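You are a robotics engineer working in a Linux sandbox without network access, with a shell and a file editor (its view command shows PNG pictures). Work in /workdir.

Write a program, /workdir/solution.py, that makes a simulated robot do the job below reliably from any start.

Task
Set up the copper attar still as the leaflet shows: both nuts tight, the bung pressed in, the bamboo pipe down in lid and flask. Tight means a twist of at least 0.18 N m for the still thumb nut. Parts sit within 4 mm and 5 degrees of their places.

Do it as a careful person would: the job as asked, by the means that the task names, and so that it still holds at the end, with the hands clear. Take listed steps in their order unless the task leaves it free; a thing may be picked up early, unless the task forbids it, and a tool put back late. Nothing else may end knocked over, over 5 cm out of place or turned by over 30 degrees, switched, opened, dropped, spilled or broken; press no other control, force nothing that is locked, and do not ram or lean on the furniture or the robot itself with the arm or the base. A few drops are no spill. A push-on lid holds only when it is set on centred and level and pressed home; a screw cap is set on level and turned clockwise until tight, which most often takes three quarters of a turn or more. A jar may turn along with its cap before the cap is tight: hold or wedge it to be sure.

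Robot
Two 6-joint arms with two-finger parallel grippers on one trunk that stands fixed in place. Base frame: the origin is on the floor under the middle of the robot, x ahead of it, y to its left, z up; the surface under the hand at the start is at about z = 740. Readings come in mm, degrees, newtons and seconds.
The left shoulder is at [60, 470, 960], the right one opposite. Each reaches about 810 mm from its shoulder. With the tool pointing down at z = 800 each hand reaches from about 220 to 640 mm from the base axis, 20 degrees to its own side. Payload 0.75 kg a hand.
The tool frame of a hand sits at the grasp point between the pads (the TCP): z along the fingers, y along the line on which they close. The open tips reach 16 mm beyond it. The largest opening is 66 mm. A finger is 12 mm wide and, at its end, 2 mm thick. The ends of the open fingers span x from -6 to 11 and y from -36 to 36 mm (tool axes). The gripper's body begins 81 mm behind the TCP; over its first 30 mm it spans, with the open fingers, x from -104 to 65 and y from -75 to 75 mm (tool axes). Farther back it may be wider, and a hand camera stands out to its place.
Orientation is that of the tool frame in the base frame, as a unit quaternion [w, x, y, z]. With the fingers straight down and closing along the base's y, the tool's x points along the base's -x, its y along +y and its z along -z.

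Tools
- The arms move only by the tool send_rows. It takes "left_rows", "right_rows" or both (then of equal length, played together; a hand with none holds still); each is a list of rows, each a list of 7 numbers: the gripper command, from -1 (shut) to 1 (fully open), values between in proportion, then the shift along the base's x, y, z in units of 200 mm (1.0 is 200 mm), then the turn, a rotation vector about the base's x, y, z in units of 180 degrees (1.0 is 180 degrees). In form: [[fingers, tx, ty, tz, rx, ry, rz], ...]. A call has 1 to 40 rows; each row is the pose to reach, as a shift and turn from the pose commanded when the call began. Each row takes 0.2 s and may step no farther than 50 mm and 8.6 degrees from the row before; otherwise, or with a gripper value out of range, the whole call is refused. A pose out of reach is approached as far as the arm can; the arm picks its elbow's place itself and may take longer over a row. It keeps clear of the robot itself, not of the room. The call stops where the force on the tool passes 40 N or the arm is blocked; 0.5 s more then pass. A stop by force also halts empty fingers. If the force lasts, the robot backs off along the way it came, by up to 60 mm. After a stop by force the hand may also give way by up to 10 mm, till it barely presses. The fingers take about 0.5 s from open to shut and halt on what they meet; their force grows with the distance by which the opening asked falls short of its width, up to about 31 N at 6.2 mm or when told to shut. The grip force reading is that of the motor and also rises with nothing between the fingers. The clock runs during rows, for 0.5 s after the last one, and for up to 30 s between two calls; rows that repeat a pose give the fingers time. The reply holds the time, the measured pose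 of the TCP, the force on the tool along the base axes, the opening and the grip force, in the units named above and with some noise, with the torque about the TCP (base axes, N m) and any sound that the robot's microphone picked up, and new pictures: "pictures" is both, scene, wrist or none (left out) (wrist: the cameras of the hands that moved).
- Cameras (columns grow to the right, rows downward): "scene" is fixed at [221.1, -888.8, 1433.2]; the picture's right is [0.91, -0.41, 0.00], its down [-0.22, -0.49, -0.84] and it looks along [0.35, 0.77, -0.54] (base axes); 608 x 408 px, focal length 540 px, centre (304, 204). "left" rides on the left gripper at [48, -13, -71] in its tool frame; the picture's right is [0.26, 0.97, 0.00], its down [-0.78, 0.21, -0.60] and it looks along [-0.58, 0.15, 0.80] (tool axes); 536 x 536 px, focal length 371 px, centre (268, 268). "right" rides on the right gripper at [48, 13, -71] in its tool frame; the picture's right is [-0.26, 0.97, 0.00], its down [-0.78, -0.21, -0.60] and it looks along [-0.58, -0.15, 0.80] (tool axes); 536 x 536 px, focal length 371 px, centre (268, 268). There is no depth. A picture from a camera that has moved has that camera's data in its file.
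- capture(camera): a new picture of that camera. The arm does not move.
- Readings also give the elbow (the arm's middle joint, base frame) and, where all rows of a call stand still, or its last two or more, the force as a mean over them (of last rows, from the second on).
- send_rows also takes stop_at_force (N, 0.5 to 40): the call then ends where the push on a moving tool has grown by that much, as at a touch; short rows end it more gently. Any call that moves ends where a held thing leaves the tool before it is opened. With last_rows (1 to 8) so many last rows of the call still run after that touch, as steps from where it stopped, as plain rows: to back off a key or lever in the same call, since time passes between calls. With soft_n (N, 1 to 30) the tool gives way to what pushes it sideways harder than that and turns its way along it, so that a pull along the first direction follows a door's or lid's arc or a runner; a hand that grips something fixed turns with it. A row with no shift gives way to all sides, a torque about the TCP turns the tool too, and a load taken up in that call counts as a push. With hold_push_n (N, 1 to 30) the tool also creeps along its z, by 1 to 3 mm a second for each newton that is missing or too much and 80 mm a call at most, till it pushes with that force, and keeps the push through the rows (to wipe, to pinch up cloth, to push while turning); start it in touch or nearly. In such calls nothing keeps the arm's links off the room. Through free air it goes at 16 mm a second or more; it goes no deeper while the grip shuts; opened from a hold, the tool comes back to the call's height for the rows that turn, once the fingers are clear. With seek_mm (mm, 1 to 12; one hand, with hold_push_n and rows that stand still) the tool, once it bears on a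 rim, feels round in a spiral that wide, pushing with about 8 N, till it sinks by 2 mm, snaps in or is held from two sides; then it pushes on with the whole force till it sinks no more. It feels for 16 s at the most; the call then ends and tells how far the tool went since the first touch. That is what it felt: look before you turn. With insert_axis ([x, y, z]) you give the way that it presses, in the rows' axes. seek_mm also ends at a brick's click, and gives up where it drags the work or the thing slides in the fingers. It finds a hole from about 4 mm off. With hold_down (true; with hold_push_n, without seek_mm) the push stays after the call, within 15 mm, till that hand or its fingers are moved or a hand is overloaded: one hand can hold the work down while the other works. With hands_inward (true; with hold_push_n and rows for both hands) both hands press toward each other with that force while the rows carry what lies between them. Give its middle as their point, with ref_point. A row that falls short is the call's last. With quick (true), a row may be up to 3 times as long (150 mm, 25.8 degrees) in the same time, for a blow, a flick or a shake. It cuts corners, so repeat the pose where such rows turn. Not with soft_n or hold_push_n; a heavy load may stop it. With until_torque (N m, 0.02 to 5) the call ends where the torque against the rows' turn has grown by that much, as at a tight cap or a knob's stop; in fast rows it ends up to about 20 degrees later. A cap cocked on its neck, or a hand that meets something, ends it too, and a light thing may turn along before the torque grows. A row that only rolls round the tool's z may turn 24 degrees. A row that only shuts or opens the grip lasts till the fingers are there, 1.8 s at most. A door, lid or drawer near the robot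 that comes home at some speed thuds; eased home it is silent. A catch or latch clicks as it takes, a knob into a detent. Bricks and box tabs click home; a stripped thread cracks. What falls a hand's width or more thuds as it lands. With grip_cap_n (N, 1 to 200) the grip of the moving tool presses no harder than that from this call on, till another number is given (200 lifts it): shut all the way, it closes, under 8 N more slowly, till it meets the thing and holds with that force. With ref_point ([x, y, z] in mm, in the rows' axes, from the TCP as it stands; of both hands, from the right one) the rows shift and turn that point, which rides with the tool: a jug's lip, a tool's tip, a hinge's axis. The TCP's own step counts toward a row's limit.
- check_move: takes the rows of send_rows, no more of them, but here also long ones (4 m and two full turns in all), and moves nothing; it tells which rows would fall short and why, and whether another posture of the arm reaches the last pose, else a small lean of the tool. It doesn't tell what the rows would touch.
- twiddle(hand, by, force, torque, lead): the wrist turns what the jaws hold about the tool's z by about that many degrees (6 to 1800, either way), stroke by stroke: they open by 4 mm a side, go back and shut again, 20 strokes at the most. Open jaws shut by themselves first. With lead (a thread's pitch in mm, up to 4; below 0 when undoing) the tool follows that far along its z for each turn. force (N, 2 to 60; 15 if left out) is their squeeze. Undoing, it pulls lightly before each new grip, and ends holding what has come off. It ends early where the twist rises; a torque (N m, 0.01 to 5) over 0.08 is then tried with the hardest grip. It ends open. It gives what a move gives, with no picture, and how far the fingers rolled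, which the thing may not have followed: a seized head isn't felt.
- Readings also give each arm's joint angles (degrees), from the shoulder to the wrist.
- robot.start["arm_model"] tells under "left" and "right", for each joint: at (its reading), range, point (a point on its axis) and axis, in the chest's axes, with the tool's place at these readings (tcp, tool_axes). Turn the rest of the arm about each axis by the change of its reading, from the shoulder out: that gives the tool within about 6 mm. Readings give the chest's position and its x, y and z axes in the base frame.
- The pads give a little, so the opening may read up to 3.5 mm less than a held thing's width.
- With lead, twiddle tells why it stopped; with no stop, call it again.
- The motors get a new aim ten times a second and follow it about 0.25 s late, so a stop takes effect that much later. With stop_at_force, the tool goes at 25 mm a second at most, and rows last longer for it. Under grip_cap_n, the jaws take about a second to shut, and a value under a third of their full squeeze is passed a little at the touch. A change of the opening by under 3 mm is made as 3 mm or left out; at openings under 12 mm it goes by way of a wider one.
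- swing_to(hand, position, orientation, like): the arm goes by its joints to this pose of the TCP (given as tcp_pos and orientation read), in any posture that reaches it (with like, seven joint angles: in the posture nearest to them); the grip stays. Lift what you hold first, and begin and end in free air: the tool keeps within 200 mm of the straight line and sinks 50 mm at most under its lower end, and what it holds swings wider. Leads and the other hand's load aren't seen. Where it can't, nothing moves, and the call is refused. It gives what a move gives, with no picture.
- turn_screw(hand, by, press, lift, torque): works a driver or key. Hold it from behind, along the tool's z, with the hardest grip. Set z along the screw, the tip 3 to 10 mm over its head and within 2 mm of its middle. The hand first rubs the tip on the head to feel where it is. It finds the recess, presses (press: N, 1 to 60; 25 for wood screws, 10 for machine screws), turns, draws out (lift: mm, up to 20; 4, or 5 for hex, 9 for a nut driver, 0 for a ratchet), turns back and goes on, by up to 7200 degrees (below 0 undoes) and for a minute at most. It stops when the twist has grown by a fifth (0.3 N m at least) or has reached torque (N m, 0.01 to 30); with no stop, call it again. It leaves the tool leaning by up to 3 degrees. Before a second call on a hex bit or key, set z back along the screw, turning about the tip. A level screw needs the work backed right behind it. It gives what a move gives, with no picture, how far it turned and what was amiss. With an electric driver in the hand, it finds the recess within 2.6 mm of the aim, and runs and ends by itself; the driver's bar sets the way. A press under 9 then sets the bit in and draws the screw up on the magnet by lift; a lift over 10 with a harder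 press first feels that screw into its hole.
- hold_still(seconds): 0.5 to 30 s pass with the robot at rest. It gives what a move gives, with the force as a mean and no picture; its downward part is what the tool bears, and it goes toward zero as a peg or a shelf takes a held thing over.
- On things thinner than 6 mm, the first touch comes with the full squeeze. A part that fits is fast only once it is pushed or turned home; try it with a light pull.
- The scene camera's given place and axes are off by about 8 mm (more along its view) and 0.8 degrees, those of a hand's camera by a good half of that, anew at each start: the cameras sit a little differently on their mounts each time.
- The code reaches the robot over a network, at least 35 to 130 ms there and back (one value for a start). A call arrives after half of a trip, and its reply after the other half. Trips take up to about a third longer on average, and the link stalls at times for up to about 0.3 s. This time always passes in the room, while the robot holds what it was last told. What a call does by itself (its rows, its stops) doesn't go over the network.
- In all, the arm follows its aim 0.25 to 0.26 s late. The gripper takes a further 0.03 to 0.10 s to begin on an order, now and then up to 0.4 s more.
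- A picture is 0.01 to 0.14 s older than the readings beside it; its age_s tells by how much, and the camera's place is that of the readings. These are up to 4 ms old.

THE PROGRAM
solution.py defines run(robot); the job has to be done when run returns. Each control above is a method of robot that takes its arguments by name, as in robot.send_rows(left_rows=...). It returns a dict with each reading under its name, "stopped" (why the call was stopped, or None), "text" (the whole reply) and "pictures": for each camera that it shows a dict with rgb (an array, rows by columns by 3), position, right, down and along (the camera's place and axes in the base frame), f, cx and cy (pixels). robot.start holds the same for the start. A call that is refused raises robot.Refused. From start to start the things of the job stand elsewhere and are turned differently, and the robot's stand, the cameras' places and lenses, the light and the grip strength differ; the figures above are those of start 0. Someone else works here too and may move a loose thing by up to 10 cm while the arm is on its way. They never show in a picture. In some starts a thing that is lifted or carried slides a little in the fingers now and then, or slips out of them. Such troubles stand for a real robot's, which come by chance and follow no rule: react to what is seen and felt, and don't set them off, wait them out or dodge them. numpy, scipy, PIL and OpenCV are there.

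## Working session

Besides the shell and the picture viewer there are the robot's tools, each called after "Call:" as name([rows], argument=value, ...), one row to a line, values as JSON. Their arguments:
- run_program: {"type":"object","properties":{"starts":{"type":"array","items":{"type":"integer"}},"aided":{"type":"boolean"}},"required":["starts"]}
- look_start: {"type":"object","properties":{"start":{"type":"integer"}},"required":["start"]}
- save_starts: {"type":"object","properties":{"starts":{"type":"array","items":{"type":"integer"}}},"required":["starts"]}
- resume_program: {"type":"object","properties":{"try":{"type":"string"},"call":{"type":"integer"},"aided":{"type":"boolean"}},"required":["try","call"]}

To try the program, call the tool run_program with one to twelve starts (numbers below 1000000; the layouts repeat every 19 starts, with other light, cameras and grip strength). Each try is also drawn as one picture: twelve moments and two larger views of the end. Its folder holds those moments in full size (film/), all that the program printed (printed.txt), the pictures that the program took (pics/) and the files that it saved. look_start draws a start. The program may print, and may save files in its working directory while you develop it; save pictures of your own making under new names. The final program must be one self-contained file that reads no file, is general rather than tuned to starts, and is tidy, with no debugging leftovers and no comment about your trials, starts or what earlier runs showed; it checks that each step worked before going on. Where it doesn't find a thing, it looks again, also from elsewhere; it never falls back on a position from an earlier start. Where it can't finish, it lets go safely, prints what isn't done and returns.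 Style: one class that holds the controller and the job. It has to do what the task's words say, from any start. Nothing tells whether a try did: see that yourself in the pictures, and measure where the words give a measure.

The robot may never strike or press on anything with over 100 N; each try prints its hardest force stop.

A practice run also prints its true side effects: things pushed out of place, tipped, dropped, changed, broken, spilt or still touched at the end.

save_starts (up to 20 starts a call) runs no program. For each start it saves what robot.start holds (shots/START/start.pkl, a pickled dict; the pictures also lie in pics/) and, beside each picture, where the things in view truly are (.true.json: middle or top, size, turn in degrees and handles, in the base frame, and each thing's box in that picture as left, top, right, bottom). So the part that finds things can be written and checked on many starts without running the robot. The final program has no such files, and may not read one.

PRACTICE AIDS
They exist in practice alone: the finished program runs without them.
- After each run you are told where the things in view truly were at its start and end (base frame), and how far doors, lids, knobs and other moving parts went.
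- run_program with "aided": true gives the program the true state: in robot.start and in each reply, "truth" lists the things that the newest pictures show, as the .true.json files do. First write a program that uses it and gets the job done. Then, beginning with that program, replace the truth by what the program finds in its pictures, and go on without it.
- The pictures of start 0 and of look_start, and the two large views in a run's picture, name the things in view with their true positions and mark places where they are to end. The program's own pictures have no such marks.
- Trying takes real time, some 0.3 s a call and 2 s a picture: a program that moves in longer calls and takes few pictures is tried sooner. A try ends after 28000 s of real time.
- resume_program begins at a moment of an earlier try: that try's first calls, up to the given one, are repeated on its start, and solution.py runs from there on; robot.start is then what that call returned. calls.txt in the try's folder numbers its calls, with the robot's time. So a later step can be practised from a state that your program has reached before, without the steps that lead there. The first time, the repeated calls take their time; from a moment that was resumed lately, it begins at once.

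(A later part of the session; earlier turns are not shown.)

View /workdir/v/m.png

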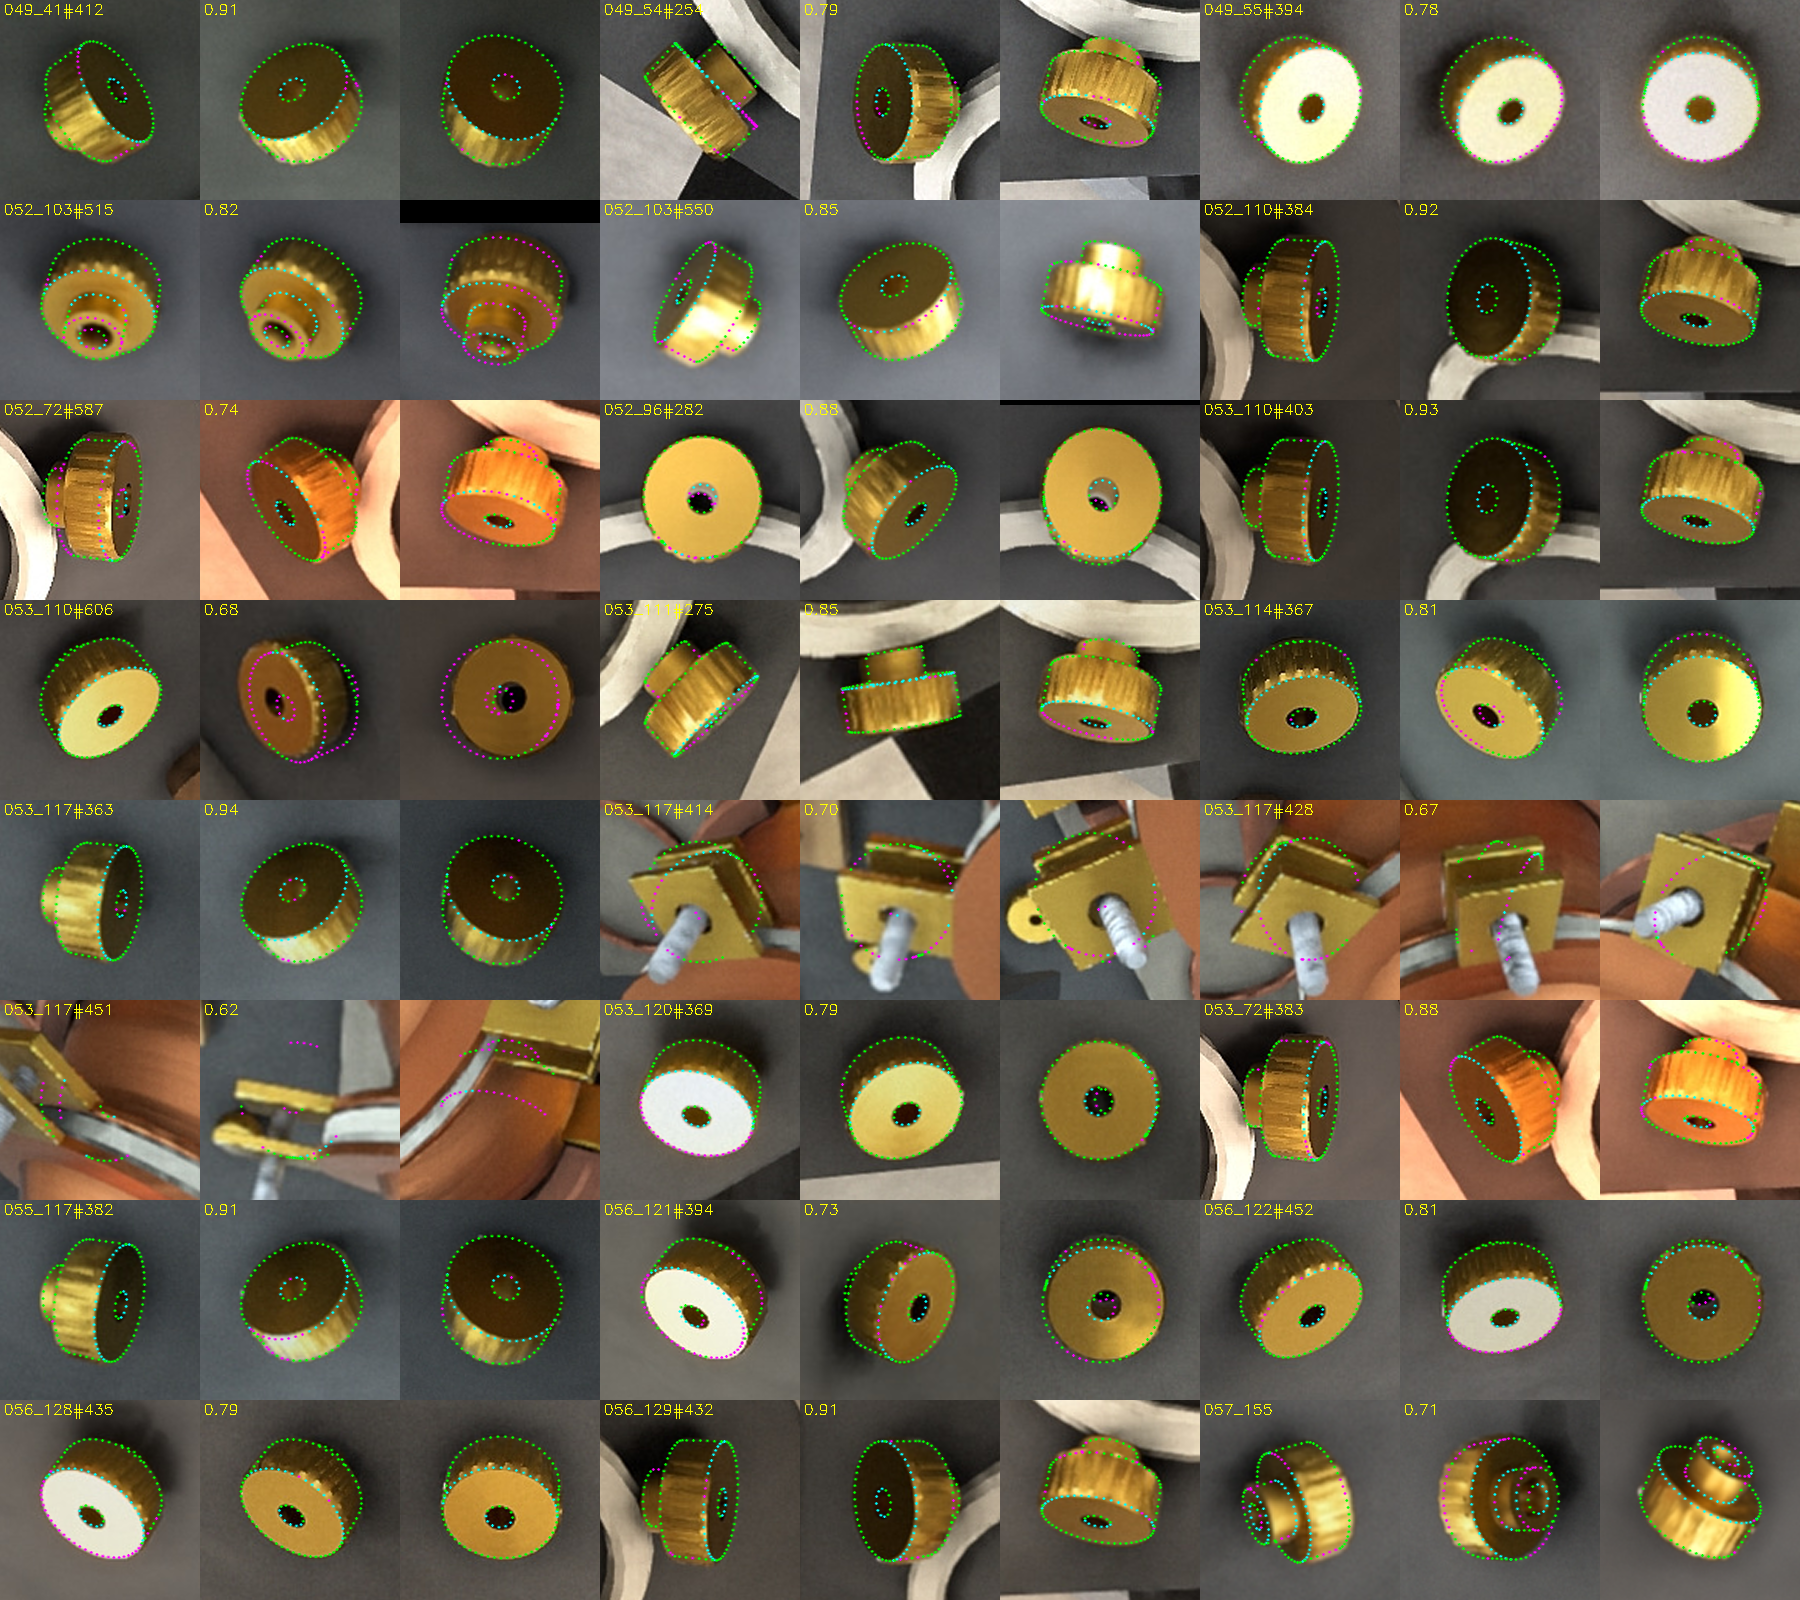

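```bash
cd /workdir; wc -l src/*.py; cat src/g_class_see.py
```

```text
   170 src/a_math.py
   207 src/b_parts.py
   198 src/c_pictures.py
    99 src/d_room.py
   133 src/e_job_data.py
   269 src/f_class_move.py
   456 src/g_class_see.py
   427 src/h_class_work.py
   173 src/i_class_job.py
     3 src/z_run.py
  2135 total
    # ------------------------------------------------------------ seeing

    def photograph(self, arm):
        picture = self.robot.capture(camera=arm.name)["pictures"][arm.name]
        if arm.mount is None:
            arm.mount = arm.nominal = inverse(self.read_pose(arm)) @ camera_pose(picture)
        joints = joint_angles(arm.side, camera_pose(picture) @ inverse(arm.nominal))
        view = Record(arm=arm, joints=joints, gap=self.reading(arm, "finger_gap"), rgb=picture["rgb"],
                      lens=np.array([picture["f"], picture["cx"] - 0.5, picture["cy"] - 0.5]),
                      blinds=self.limbs(self.other(arm)), distances={})
        if arm.grey is not None:
            self.develop(view)
        return view

    @staticmethod
    def develop(view):
        """Adds what the searches work on; the colour flags are 0 where the fingers hide the scene."""
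        view.image = cv2.GaussianBlur(16 * np.sqrt(view.rgb.astype(np.float32)), (0, 0), 0.7)
        view.flags = colour_flags(view.rgb, view.arm.grey) * ~finger_mask(view.arm.mount, view)

    def camera(self, view):
        return self.tool(view.arm, view.joints) @ view.arm.mount

    def calibrate_camera(self, arm):
        """Finds how the camera sits on the hand, from the fingers against the wall."""
        fits = []
        for place in FACING_WALL:
            self.travel(arm, reach_pose(arm.side, *place))
            views = []
            for opening in (20, 43, 66):
                self.set_fingers(arm, opening)
                views.append(self.photograph(arm))
            fits.append(fit_mount(views, arm.mount))
            if fits[-1][1] > 0.85:
                break
        arm.mount = max(fits, key=lambda fit: fit[1])[0]
        arm.lens, arm.window = views[-1].lens, np.uint8(~finger_mask(arm.mount, views[-1]))

    def survey(self, arm, aside=0):
        """Pictures of the arm's half of the table, from many sides."""
        views = []
        for swing, *place in SURVEY:
            pose = reach_pose(arm.side, swing + aside, *place)[None]
            if self.hand_clearance(arm, self.free_room(), pose, self.solve(arm, pose))[0] == MARGINS[-1]:
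                arm.opening = 66
                self.travel(arm, pose[0])
                views.append(self.photograph(arm))
        return views

    def edges_in(self, view, name, border=-4):
        """The points of a thing's outline that a picture should show, a few pixels apart."""
        thing, camera = self.things[name], self.camera(view)
        eye, turned_by = camera[:3, 3], thing.pose[:3, :3].T
        points, tangents, outward, colours, rim = outline(thing.shape, apply(inverse(thing.pose), eye))
        points = apply(thing.pose, points)
        local = apply(inverse(camera), points)
        pixels, scale = project(view.lens, local), view.lens[0] / np.maximum(local[:, Z], 1)
        use = (local[:, Z] > 20) & (abs(pixels - view.lens[1:]) < view.lens[1:] + border).all(axis=1)
        use = np.flatnonzero(use & (np.arange(len(use)) * 0.618 % 1 < scale * EDGE_STEP / 2.5))
        if border < 0 and len(use):
            use = use[sample(view.flags, pixels[use, None])[:, 0] > 0]
        for other in (*self.things.values(), *view.blinds):
            to_eye = eye - points[use]
            use = use[first_hit(other, points[use], unit(to_eye)) > length(to_eye)]
        normals = edge_normals(view.lens, local[use], tangents[use] @ turned_by @ camera[:3, :3])
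        inward = -(normals * local[use, :2]).sum(axis=1) / local[use, Z]
        slopes = np.c_[normals, inward] @ camera[:3, :3].T * scale[use, None]
        sign = np.where((slopes * (outward[use] @ turned_by)).sum(axis=1) < 0, -1, 1)[:, None]
        return Record(points=points[use], pixels=pixels[use], normals=normals * sign, slopes=slopes * sign,
                      colours=colours[use], rim=rim[use], scale=scale[use], count=len(use))

    def match(self, view, name, reach):
        """How far the picture's edges lie from a thing's outline, and the weight of each finding."""
        seen = self.edges_in(view, name, reach if reach > 10 else -4)
        if seen.count < 8:
            return seen, np.zeros(seen.count), np.zeros(seen.count)
        if reach > 10:
            moved, score = best_shift(view.flags, seen, reach)
            return seen, seen.normals @ moved, np.full(seen.count, max(score - 0.2, 0) / seen.count)
        offsets, found = find_edges(view.image, seen.pixels, seen.normals, reach, 5, view.flags, seen.colours)
        return seen, offsets, found * np.where(seen.rim, 1, 0.5) / (2 + 0.5 * seen.scale ** 2)

    def agreement(self, views, *names):
        """The share of the things' outlines that the pictures show where they should be."""
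        agreeing, total = 0, 5
        for view, name in itertools.product(views, names):
            seen, offsets, weights = self.match(view, name, 4)
            worth = np.where(seen.rim, 1, 0.3)
            agreeing += worth[(weights > 0) & (abs(offsets) < 0.8 + 0.5 * seen.scale)].sum()
            total += worth.sum()
        return agreeing / total

    def group(self, names, spread, frame=None):
        """Things that a fit moves as one, by about this spread along and round the frame's axes."""
        first = self.things[names[0]]
        if frame is None:
            frame = shift(*apply(first.pose, first.shape.middle))
            spread = spread * (1, 1, 1, 1, 1, first.shape.period > 0 or lean(first.pose) > 15)
        return Record(names=names, spread=np.array(spread, float), frame=frame)

    def fit(self, views, groups, reaches, calibrate=False):
        """Moves groups of things, and if asked the arms' errors, till outlines lie on the pictures' edges."""
        spread = np.concatenate([ARM_ERROR_SPREAD * calibrate] * 2 + [group.spread for group in groups])
        state = np.zeros(len(spread))
        state[:36] = np.concatenate([arm.error / ARM_ERROR_SPREAD for arm in self.arms])
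        for reach in reaches:
            rows = []
            for view, (k, group) in itertools.product(views, enumerate(groups)):
                arm, first = view.arm, 18 * (view.arm.side < 0)
                screws = np.vstack([joint_screws(arm.side, view.joints + arm.error[:6]),
                                    frame_screws(shift(*shoulder(arm.side))),
                                    frame_screws(self.tool(arm, view.joints))])
                for name in group.names:
                    seen, offsets, weights = self.match(view, name, reach)
                    pull = np.c_[seen.slopes, np.cross(seen.points, seen.slopes)]
                    slopes = np.zeros((seen.count, len(spread)))
                    slopes[:, first:first + 18] = -pull @ screws.T
                    slopes[:, 36 + 6 * k:42 + 6 * k] = pull @ frame_screws(group.frame).T
                    rows.append((slopes * spread, offsets, weights))
            step = robust_step(*map(np.concatenate, zip(*rows)), state, max(0.6, reach / 5))
            state += step
            step *= spread
            for arm, change in zip(self.arms, step[:36].reshape(2, 18)):
                arm.error = arm.error + change
                arm.foot, arm.tip = about(shoulder(arm.side), motion(arm.error[6:12])), motion(arm.error[12:])
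            for group, change in zip(groups, step[36:].reshape(-1, 6)):
                moved = group.frame @ motion(change) @ inverse(group.frame)
                group.frame = moved @ group.frame
                for name in group.names:
                    self.things[name].pose = moved @ self.things[name].pose

    def strays(self, view, name, poses, limit):
        """For each of many poses, how far a thing's outline strays from the picture's edges."""
        seen = self.edges_in(view, name)
        if seen.count < 8:
            return 0
        use = np.arange(0, seen.count, 1 + seen.count // 160)
        own = apply(inverse(self.things[name].pose), seen.points[use])
        pixels = project(view.lens, carried(inverse(self.camera(view)) @ poses, own))
        column, row = np.clip(pixels + 0.5, 0, len(view.rgb) - 1).astype(int).transpose(2, 0, 1)
        facing = np.round(np.arctan2(*seen.normals[use].T[::-1]) * 8 / np.pi).astype(int) % 8
        apart = np.zeros(row.shape)
        for colours in set(seen.colours[use]):
            if colours not in view.distances:
                view.distances[colours] = edge_distances(view, colours)
            those = seen.colours[use] == colours
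            apart[:, those] = view.distances[colours][facing[those], row[:, those], column[:, those]]
        costs = np.where(sample(view.flags, pixels) > 0, np.minimum(apart / (1.5 + limit * seen.scale[use]), 1), 0.7)
        return costs @ np.where(seen.rim[use], 1, 0.5)

    def hunt(self, views, group):
        """Searches widely round a group's pose, in ever narrower rounds of random trials."""
        chance, kept = np.random.default_rng(0), np.zeros((30, 6))
        starts = {name: self.things[name].pose for name in group.names}
        for width in 0.65 ** np.arange(8):
            trials = np.vstack([kept, np.repeat(kept, 80, axis=0) + chance.normal(size=(2400, 6)) * width])
            moves = np.tile(SAME, (len(trials), 1, 1))
            moves[:, :3, 3] = trials[:, :3] * group.spread[:3]
            moves[:, :3, :3] = Rotation.from_rotvec(trials[:, 3:] * group.spread[3:], degrees=True).as_matrix()
            moves = group.frame @ moves @ inverse(group.frame)
            costs = length(trials) + sum(self.strays(view, name, moves @ starts[name], 6 * width)
                                         for view in views for name in starts)
            kept = trials[np.argsort(costs)[:30]]
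            for name, start in starts.items():
                self.things[name].pose = moves[costs.argmin()] @ start

    def refit(self, views, names, spread, frame=None):
        """Fits things that have probably stayed put, but may have moved as one; tells how well they then show."""
        def place(poses):
            for name, pose in zip(names, poses):
                self.things[name].pose = pose

        starts, results = [self.things[name].pose for name in names], []
        for freedom in (0.1, 1, 3):
            place(starts)
            if freedom >= 1:
                self.hunt(views, self.group(names, spread * freedom, frame))
            self.fit(views, [self.group(names, spread * 0.15, frame)], (4, 3, 3))
            results.append((self.agreement(views, *names) - 0.03 * min(freedom, 2),
                            [self.things[name].pose for name in names]))
            score, poses = max(results, key=lambda result: result[0])
            if freedom >= 1 and score > SURE - 0.1:
                break
        DEBUG and print("  " + names[0], [round(float(r[0]), 2) for r in results], end="")
        place(poses)
        return score

    def suppose(self, name, pose):
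        self.things[name] = Record(shape=shape_of(name), pose=pose)

    def likely_poses(self, views, name, attitudes, count):
        """Where on the table the pictures' colours fit a thing's ground plan, in any of the attitudes."""
        shape, layers = shape_of(name), {}
        cameras = [inverse(self.camera(view)) for view in views]
        yaws = turn(Z, np.arange(0, shape.period or 1, 5))
        poses = [yaw @ attitude for attitude in attitudes for yaw in yaws]
        best, which = np.zeros(VOTE_CELLS, np.float32), np.zeros(VOTE_CELLS, int)
        for k, pose in enumerate(poses):
            score = np.zeros(VOTE_CELLS, np.float32)
            marks = plan_marks(shape, pose)
            for colour, height, inside, outside in marks:
                if (colour, height) not in layers:
                    layers[colour, height] = colour_layer(views, cameras, colour, TABLE + height)
                for (i, j), add in ((inside, np.add), (outside, np.subtract)):
                    add(score, layers[colour, height][i:i + VOTE_CELLS[0], j:j + VOTE_CELLS[1]], out=score)
            score /= len(marks)
            which[score > best] = k
            best = np.maximum(best, score)
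        peaks = np.argwhere((best == cv2.dilate(best, np.ones((9, 9), np.uint8))) & (best > 0.06))
        peaks = sorted(peaks, key=lambda peak: -best[tuple(peak)])[:count]
        return [shift(*VOTE_CORNER + VOTE_CELL * peak, TABLE) @ poses[which[tuple(peak)]] for peak in peaks]

    def find_landmark(self, views, name):
        """A rough place for a large thing, from pictures whose cameras may be degrees off."""
        guesses = []
        for view in views[::2]:
            guesses += [pose for pose in self.likely_poses([view], name, [SAME], 1)
                        if all(length(difference(pose, guess)) > 40 for guess in guesses)]

        def support(pose):
            self.suppose(name, pose)
            scores = (best_shift(view.flags, self.edges_in(view, name, 50), 50)[1] for view in views)
            return 0 if self.overlaps(name, 0.5) else sum(score ** 2 for score in scores)

        if guesses:
            self.suppose(name, max(guesses, key=support))

    def overlaps(self, name, share):
        """Whether a thing's middle is nearer to another's than this share of their sizes."""
        thing = self.things[name]
        return any(length((apply(other.pose, other.shape.middle) - apply(thing.pose, thing.shape.middle))[:2])
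                   < share * 2 * min(other.shape.radius, thing.shape.radius)
                   for other in self.things.values() if other is not thing)

    def calibrate_arms(self, views):
        """Finds the joints' true zeros, as those with which all pictures agree on the landmarks."""
        for arm in self.arms:
            own = [view for view in views if view.arm is arm]
            table = [(x, y, TABLE) for x in range(260, 640, 12) for y in range(-560, 561, 12)]
            greys = np.vstack([sample(view.rgb * ~finger_mask(arm.mount, view)[..., None],
                                      project(view.lens, apply(inverse(self.camera(view)), table))[None])[0]
                               for view in own])
            arm.grey = table_grey(greys[greys.min(axis=1) > 0])
            for view in own:
                self.develop(view)
        for name in LANDMARKS:
            self.find_landmark(views, name)
        self.fit(views, [self.group([name], SLIDING) for name in self.things], (60, 30, 14, 8, 5), calibrate=True)

    def unrest(self, name):
        """How far a part would hang in the air, or stick in what is under it."""
        cloud = apply(self.things[name].pose, shape_of(name).points)
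        feet = cloud[cloud[:, Z] <= np.percentile(cloud[:, Z], 40)]
        gaps = np.min([feet[:, Z] - TABLE] + [first_hit(thing, feet + 9 * UP, np.broadcast_to(PLUMB, feet.shape)) - 9
                                              for other, thing in self.things.items() if other != name], axis=0)
        return max(gaps.min(), -np.percentile(gaps, 15))

    def credibility(self, views, name):
        """Less than 1 where a loose part would rest on nothing, lack its colour, or be the other nut."""
        if name not in SEATS or name in (*self.built, "pipe") or self.near_seat(name):
            return 1.0
        knobs = [apply(self.things[nut].pose, KNOB) for nut in NUTS if nut in self.things]
        if name in NUTS and len(knobs) == 2 and length(knobs[0] - knobs[1]) < 10:
            return 0.0
        tinted = [True]
        for view in views:
            seen = self.edges_in(view, name)
            if seen.count:
                tinted += list(sample(view.flags, (seen.pixels - 2 * seen.normals)[None])[0] & seen.colours > 0)
        DEBUG and vars(self).update(last_cred=(round(float(self.unrest(name)), 1), round(float(np.mean(tinted)), 2)))
        return np.interp(self.unrest(name), (2.5, 7), (1, 0.5)) * np.interp(np.mean(tinted), (0.15, 0.35), (0.5, 1))

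    def best_pose(self, views, name, guesses, spread, reaches, enough=1.0):
        """Fits a thing from each guess and keeps the best; tells how well that agrees with the pictures."""
        best, best_pose = 0.0, None
        for guess in guesses:
            self.suppose(name, guess)
            before, score = -1.0, 0.25
            while score > before + 0.05:
                self.fit(views, [self.group([name], spread)], reaches)
                before, score = score, self.agreement(views, name)
                if score > SURE:
                    break
            score *= self.credibility(views, name)
            if best_pose is None or score > best:
                best, best_pose = score, self.things[name].pose
            if best > enough:
                break
        if best_pose is not None:
            self.suppose(name, best_pose)
        return best

    def best_views(self, views, name):
        return sorted(views, key=lambda view: -self.edges_in(view, name).count)[:4]

    def lying_poses(self, views, name, spots):
        """The ways in which a part may lie close to any of these poses, the likeliest first, going by edges."""
        shape, found = shape_of(name), []
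        steps = np.linspace(-0.7, 0.7, 17) * shape.radius
        shifts = np.array([shift(x, y) for x in steps for y in steps])
        for spot in spots:
            self.suppose(name, spot)
            showing = self.best_views(views, name)
            place = shift(*apply(spot, shape.middle)[:2], apply(spot, shape.points)[:, Z].min())
            for yaw, attitude in itertools.product(range(0, shape.period or 1, 10), tipped_attitudes(shape)):
                self.suppose(name, place @ turn(Z, yaw) @ attitude)
                poses = shifts @ self.things[name].pose
                costs = np.zeros(len(poses))
                for view in showing:
                    costs += self.strays(view, name, poses, shape.radius / 10)
                found.append((costs.min() - np.median(costs), poses[costs.argmin()]))
        return [pose for _, pose in sorted(found, key=lambda pair: pair[0])]

    def find_attitude(self, views, name):
        """Tries a nut that may have tipped over every way up, where it lies."""
        thing, views = self.things[name], self.best_views(views, name)
        tips = [SAME, turn(Y, 180)] + [turn(Z, yaw) @ turn(Y, tilt) for tilt in (47, 95) for yaw in range(0, 360, 45)]
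        for _ in range(2):
            knob = apply(self.things[name].pose, KNOB)
            guesses = [shift(*knob) @ tip @ shift(*-KNOB) for tip in tips]
            score = self.best_pose(views, name, guesses, TUMBLING, (12, 7, 5, 3))
            if length(apply(self.things[name].pose, KNOB) - knob) < 3:
                break
        if lean(self.things[name].pose) > 15:
            return score
        middle = apply(self.things[name].pose, thing.shape.middle)
        return self.best_pose(views, name, [shift(*middle - thing.shape.middle)], SLIDING + PERCHED, (4, 3))

    def find(self, views, name, fallen=False):
        """Searches the pictures for a thing anywhere on the table; tells whether it was found."""
        self.things.pop(name, None)
        heights, shape, results = self.free_room()[0], shape_of(name), [(0.0, SAME)]

        def has_room(pose):
            cloud = apply(pose, shape.points)
            return (self.outlying[map_cells(cloud)].min() < 80 and cloud[:, Z].min() > TABLE - 8
                    and (cloud[:, Z] < heights[map_cells(cloud)] - 5).mean() < 0.3)

        def places(attitudes, count):
            return list(filter(has_room, self.likely_poses(views, name, attitudes, 200)))[:count]

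        def attempt(guesses, spread, reaches):
            for guess in guesses:
                score = self.best_pose(views, name, [guess], spread, reaches)
                if name in NUTS and score > 0.2:
                    score = self.find_attitude(views, name)
                results.append((score * (1 if has_room(self.things[name].pose) else 0.6), self.things[name].pose))
                if results[-1][0] > SURE:
                    return True
            return False

        flips = turn(Z, [0, 180] if shape.period == 360 else [0])
        standing = places([shift(z=z) for z in STANDS_AT.get(name, (0,))], 4 if name in NUTS else 8)
        upright = [pose @ flip for pose in standing for flip in flips]
        if not attempt(upright, SLIDING + PERCHED * (name in NUTS), (8, 4)) and fallen:
            spots = [spot for height in (0, PLATE)
                     for spot in places([shift(z=height) @ pose for pose in (SAME, *tipped_attitudes(shape))], 4)]
            anywhere = []
            if name == "sieve":  # tilted steel mirrors the table, so its colour doesn't tell where it is
                anywhere = [shift(x, y, TABLE) for x in range(190, 830, 70) for y in range(-665, 666, 70)]
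            lying = filter(has_room, self.lying_poses(views, name, [*spots, *filter(has_room, anywhere)]))
            attempt([*itertools.islice(lying, 12), *spots], TUMBLING, (10, 7, 4))
        score, pose = max(results, key=lambda result: result[0])
        self.suppose(name, pose @ about(shape.middle, DOWN) if name == "ring" and lean(pose) > 90 else pose)
        if score < SEEN:
            del self.things[name]
        return score >= SEEN

    def viewpoints(self, arm, name, taken, elevation, farther):
        """Tool poses from which the arm can look at a thing, and how much each would show."""
        thing = self.things[name]
        middle = apply(thing.pose, thing.shape.middle)
        ahead = middle - shoulder(arm.side)
        facing = shift(*middle) @ turn(Z, np.degrees(np.arctan2(ahead[Y], ahead[X])))
        poses = np.array([facing @ turn(X, roll) @ turn(Y, -tilt) @ turn(Z, yaw) @ DOWN
                          @ shift(*-apply(arm.mount, np.multiply(sight, distance + farther + thing.shape.radius)))
                          for roll in (-20, 0, 20) for tilt in (-20, 0, 15, 30, 45)
                          for yaw in (-150, -100, -60, -30, 0, 30, 60, 100, 150)
                          for distance in (120, 170, 260) for sight in (UP, (0, -0.28, 0.96))])
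        joints = self.solve(arm, poses)
        poses, joints = poses[joint_room(joints) > 0], joints[joint_room(joints) > 0]
        if not len(poses):
            return []
        eyes = (poses @ arm.mount)[:, :3, 3]
        points = apply(thing.pose, thing.shape.points[::1 + len(thing.shape.points) // 60])
        rays = unit(eyes[:, None] - points).reshape(-1, 3)
        shown = sample(arm.window, project(arm.lens, carried(inverse(poses @ arm.mount), points))).ravel() > 0
        for other in (*self.things.values(), *self.limbs(self.other(arm))):
            if other is not thing:
                shown &= np.isinf(first_hit(other, np.tile(points, (len(eyes), 1)), rays))
        directions = unit(eyes - middle)
        worth = shown.reshape(len(eyes), len(points)).mean(axis=1) - length(eyes - middle) / 700
        worth -= abs(directions[:, Z] - np.sin(np.radians(elevation))) + abs(joints - arm.aim).max(axis=1) / 1000
        for view in taken:
            worth -= 0.5 * np.maximum(0, 1 - length(directions - unit(self.camera(view)[:3, 3] - middle)) / 0.9)
        maps = self.free_room(beside=self.other(arm) if self.other(arm).held else None)
        clear = self.hand_clearance(arm, maps, poses, joints) == MARGINS[-1]
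        return [(value, arm, pose) for value, pose in zip(worth[clear], poses[clear])]

    def look_at(self, name, views, count=1, elevation=55, farther=0):
        """Adds close pictures of a thing's place, each from a new side."""
        for _ in range(count):
            choices = [choice for arm in self.arms if not arm.held
                       for choice in self.viewpoints(arm, name, views, elevation, farther)]
            if choices:
                _, arm, pose = max(choices, key=lambda choice: choice[0] - 0.1 * choice[1].parked)
                arm.opening = 66
                self.travel(arm, pose)
                views = views + [self.photograph(arm)]
        return views

    def take_stock(self):
        """Calibrates cameras and arms, and finds everything on the table."""
        views = []
        for arm in self.arms:
            self.swing(arm, self.solve(arm, reach_pose(arm.side, *PARKED)))
        for arm in reversed(self.arms):
            self.calibrate_camera(arm)
            views += self.survey(arm)
        self.calibrate_arms(views)
        self.things = {}
        for name in [name for name in SHAPES if name != "nut"]:
            self.find(views, name)
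        self.fit(views, [self.group([name], SLIDING) for name in self.things], (6, 4, 3), calibrate=True)
        for name in NUTS:
            self.find(views, name)
        missing = [name for name in ("stove", *SEATS) if name not in self.things]
        if missing:
            views += [view for arm in self.arms for view in self.survey(arm, 14)]
            for name in missing:
                self.find(views, name, fallen=name in SEATS)
        if "stove" not in self.things:
            raise RuntimeError("the stove isn't to be seen")
        self.outlying = distance_from([thing for name, thing in self.things.items() if name != "leaflet"])

    def look_closely(self, name):
        """Checks a thing's pose from two sides; tells whether it is there."""
        views = self.look_at(name, [], 2, 40)
        if name in NUTS and not self.near_seat(name):
            return self.find_attitude(views, name) > SEEN + 0.1
        return self.refit(views, [name], IN_SEAT) * self.credibility(views, name) > SEEN + 0.1

    def locate(self, name):
        """Finds a part again: where it was last, then round about, then on the whole table."""
        if name in self.things:
            if self.look_closely(name):
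                return
            if self.find(self.look_at(name, [], 3, 70, 150), name, fallen=True) and self.look_closely(name):
                return
        self.searches += 1
        views = [view for arm in self.arms for view in self.survey(arm, 17 * self.searches % 29 - 10)]
        if not (self.find(views, name, fallen=True) and self.look_closely(name)):
            self.things.pop(name, None)
            raise RuntimeError(f"the {name} isn't to be seen")
```

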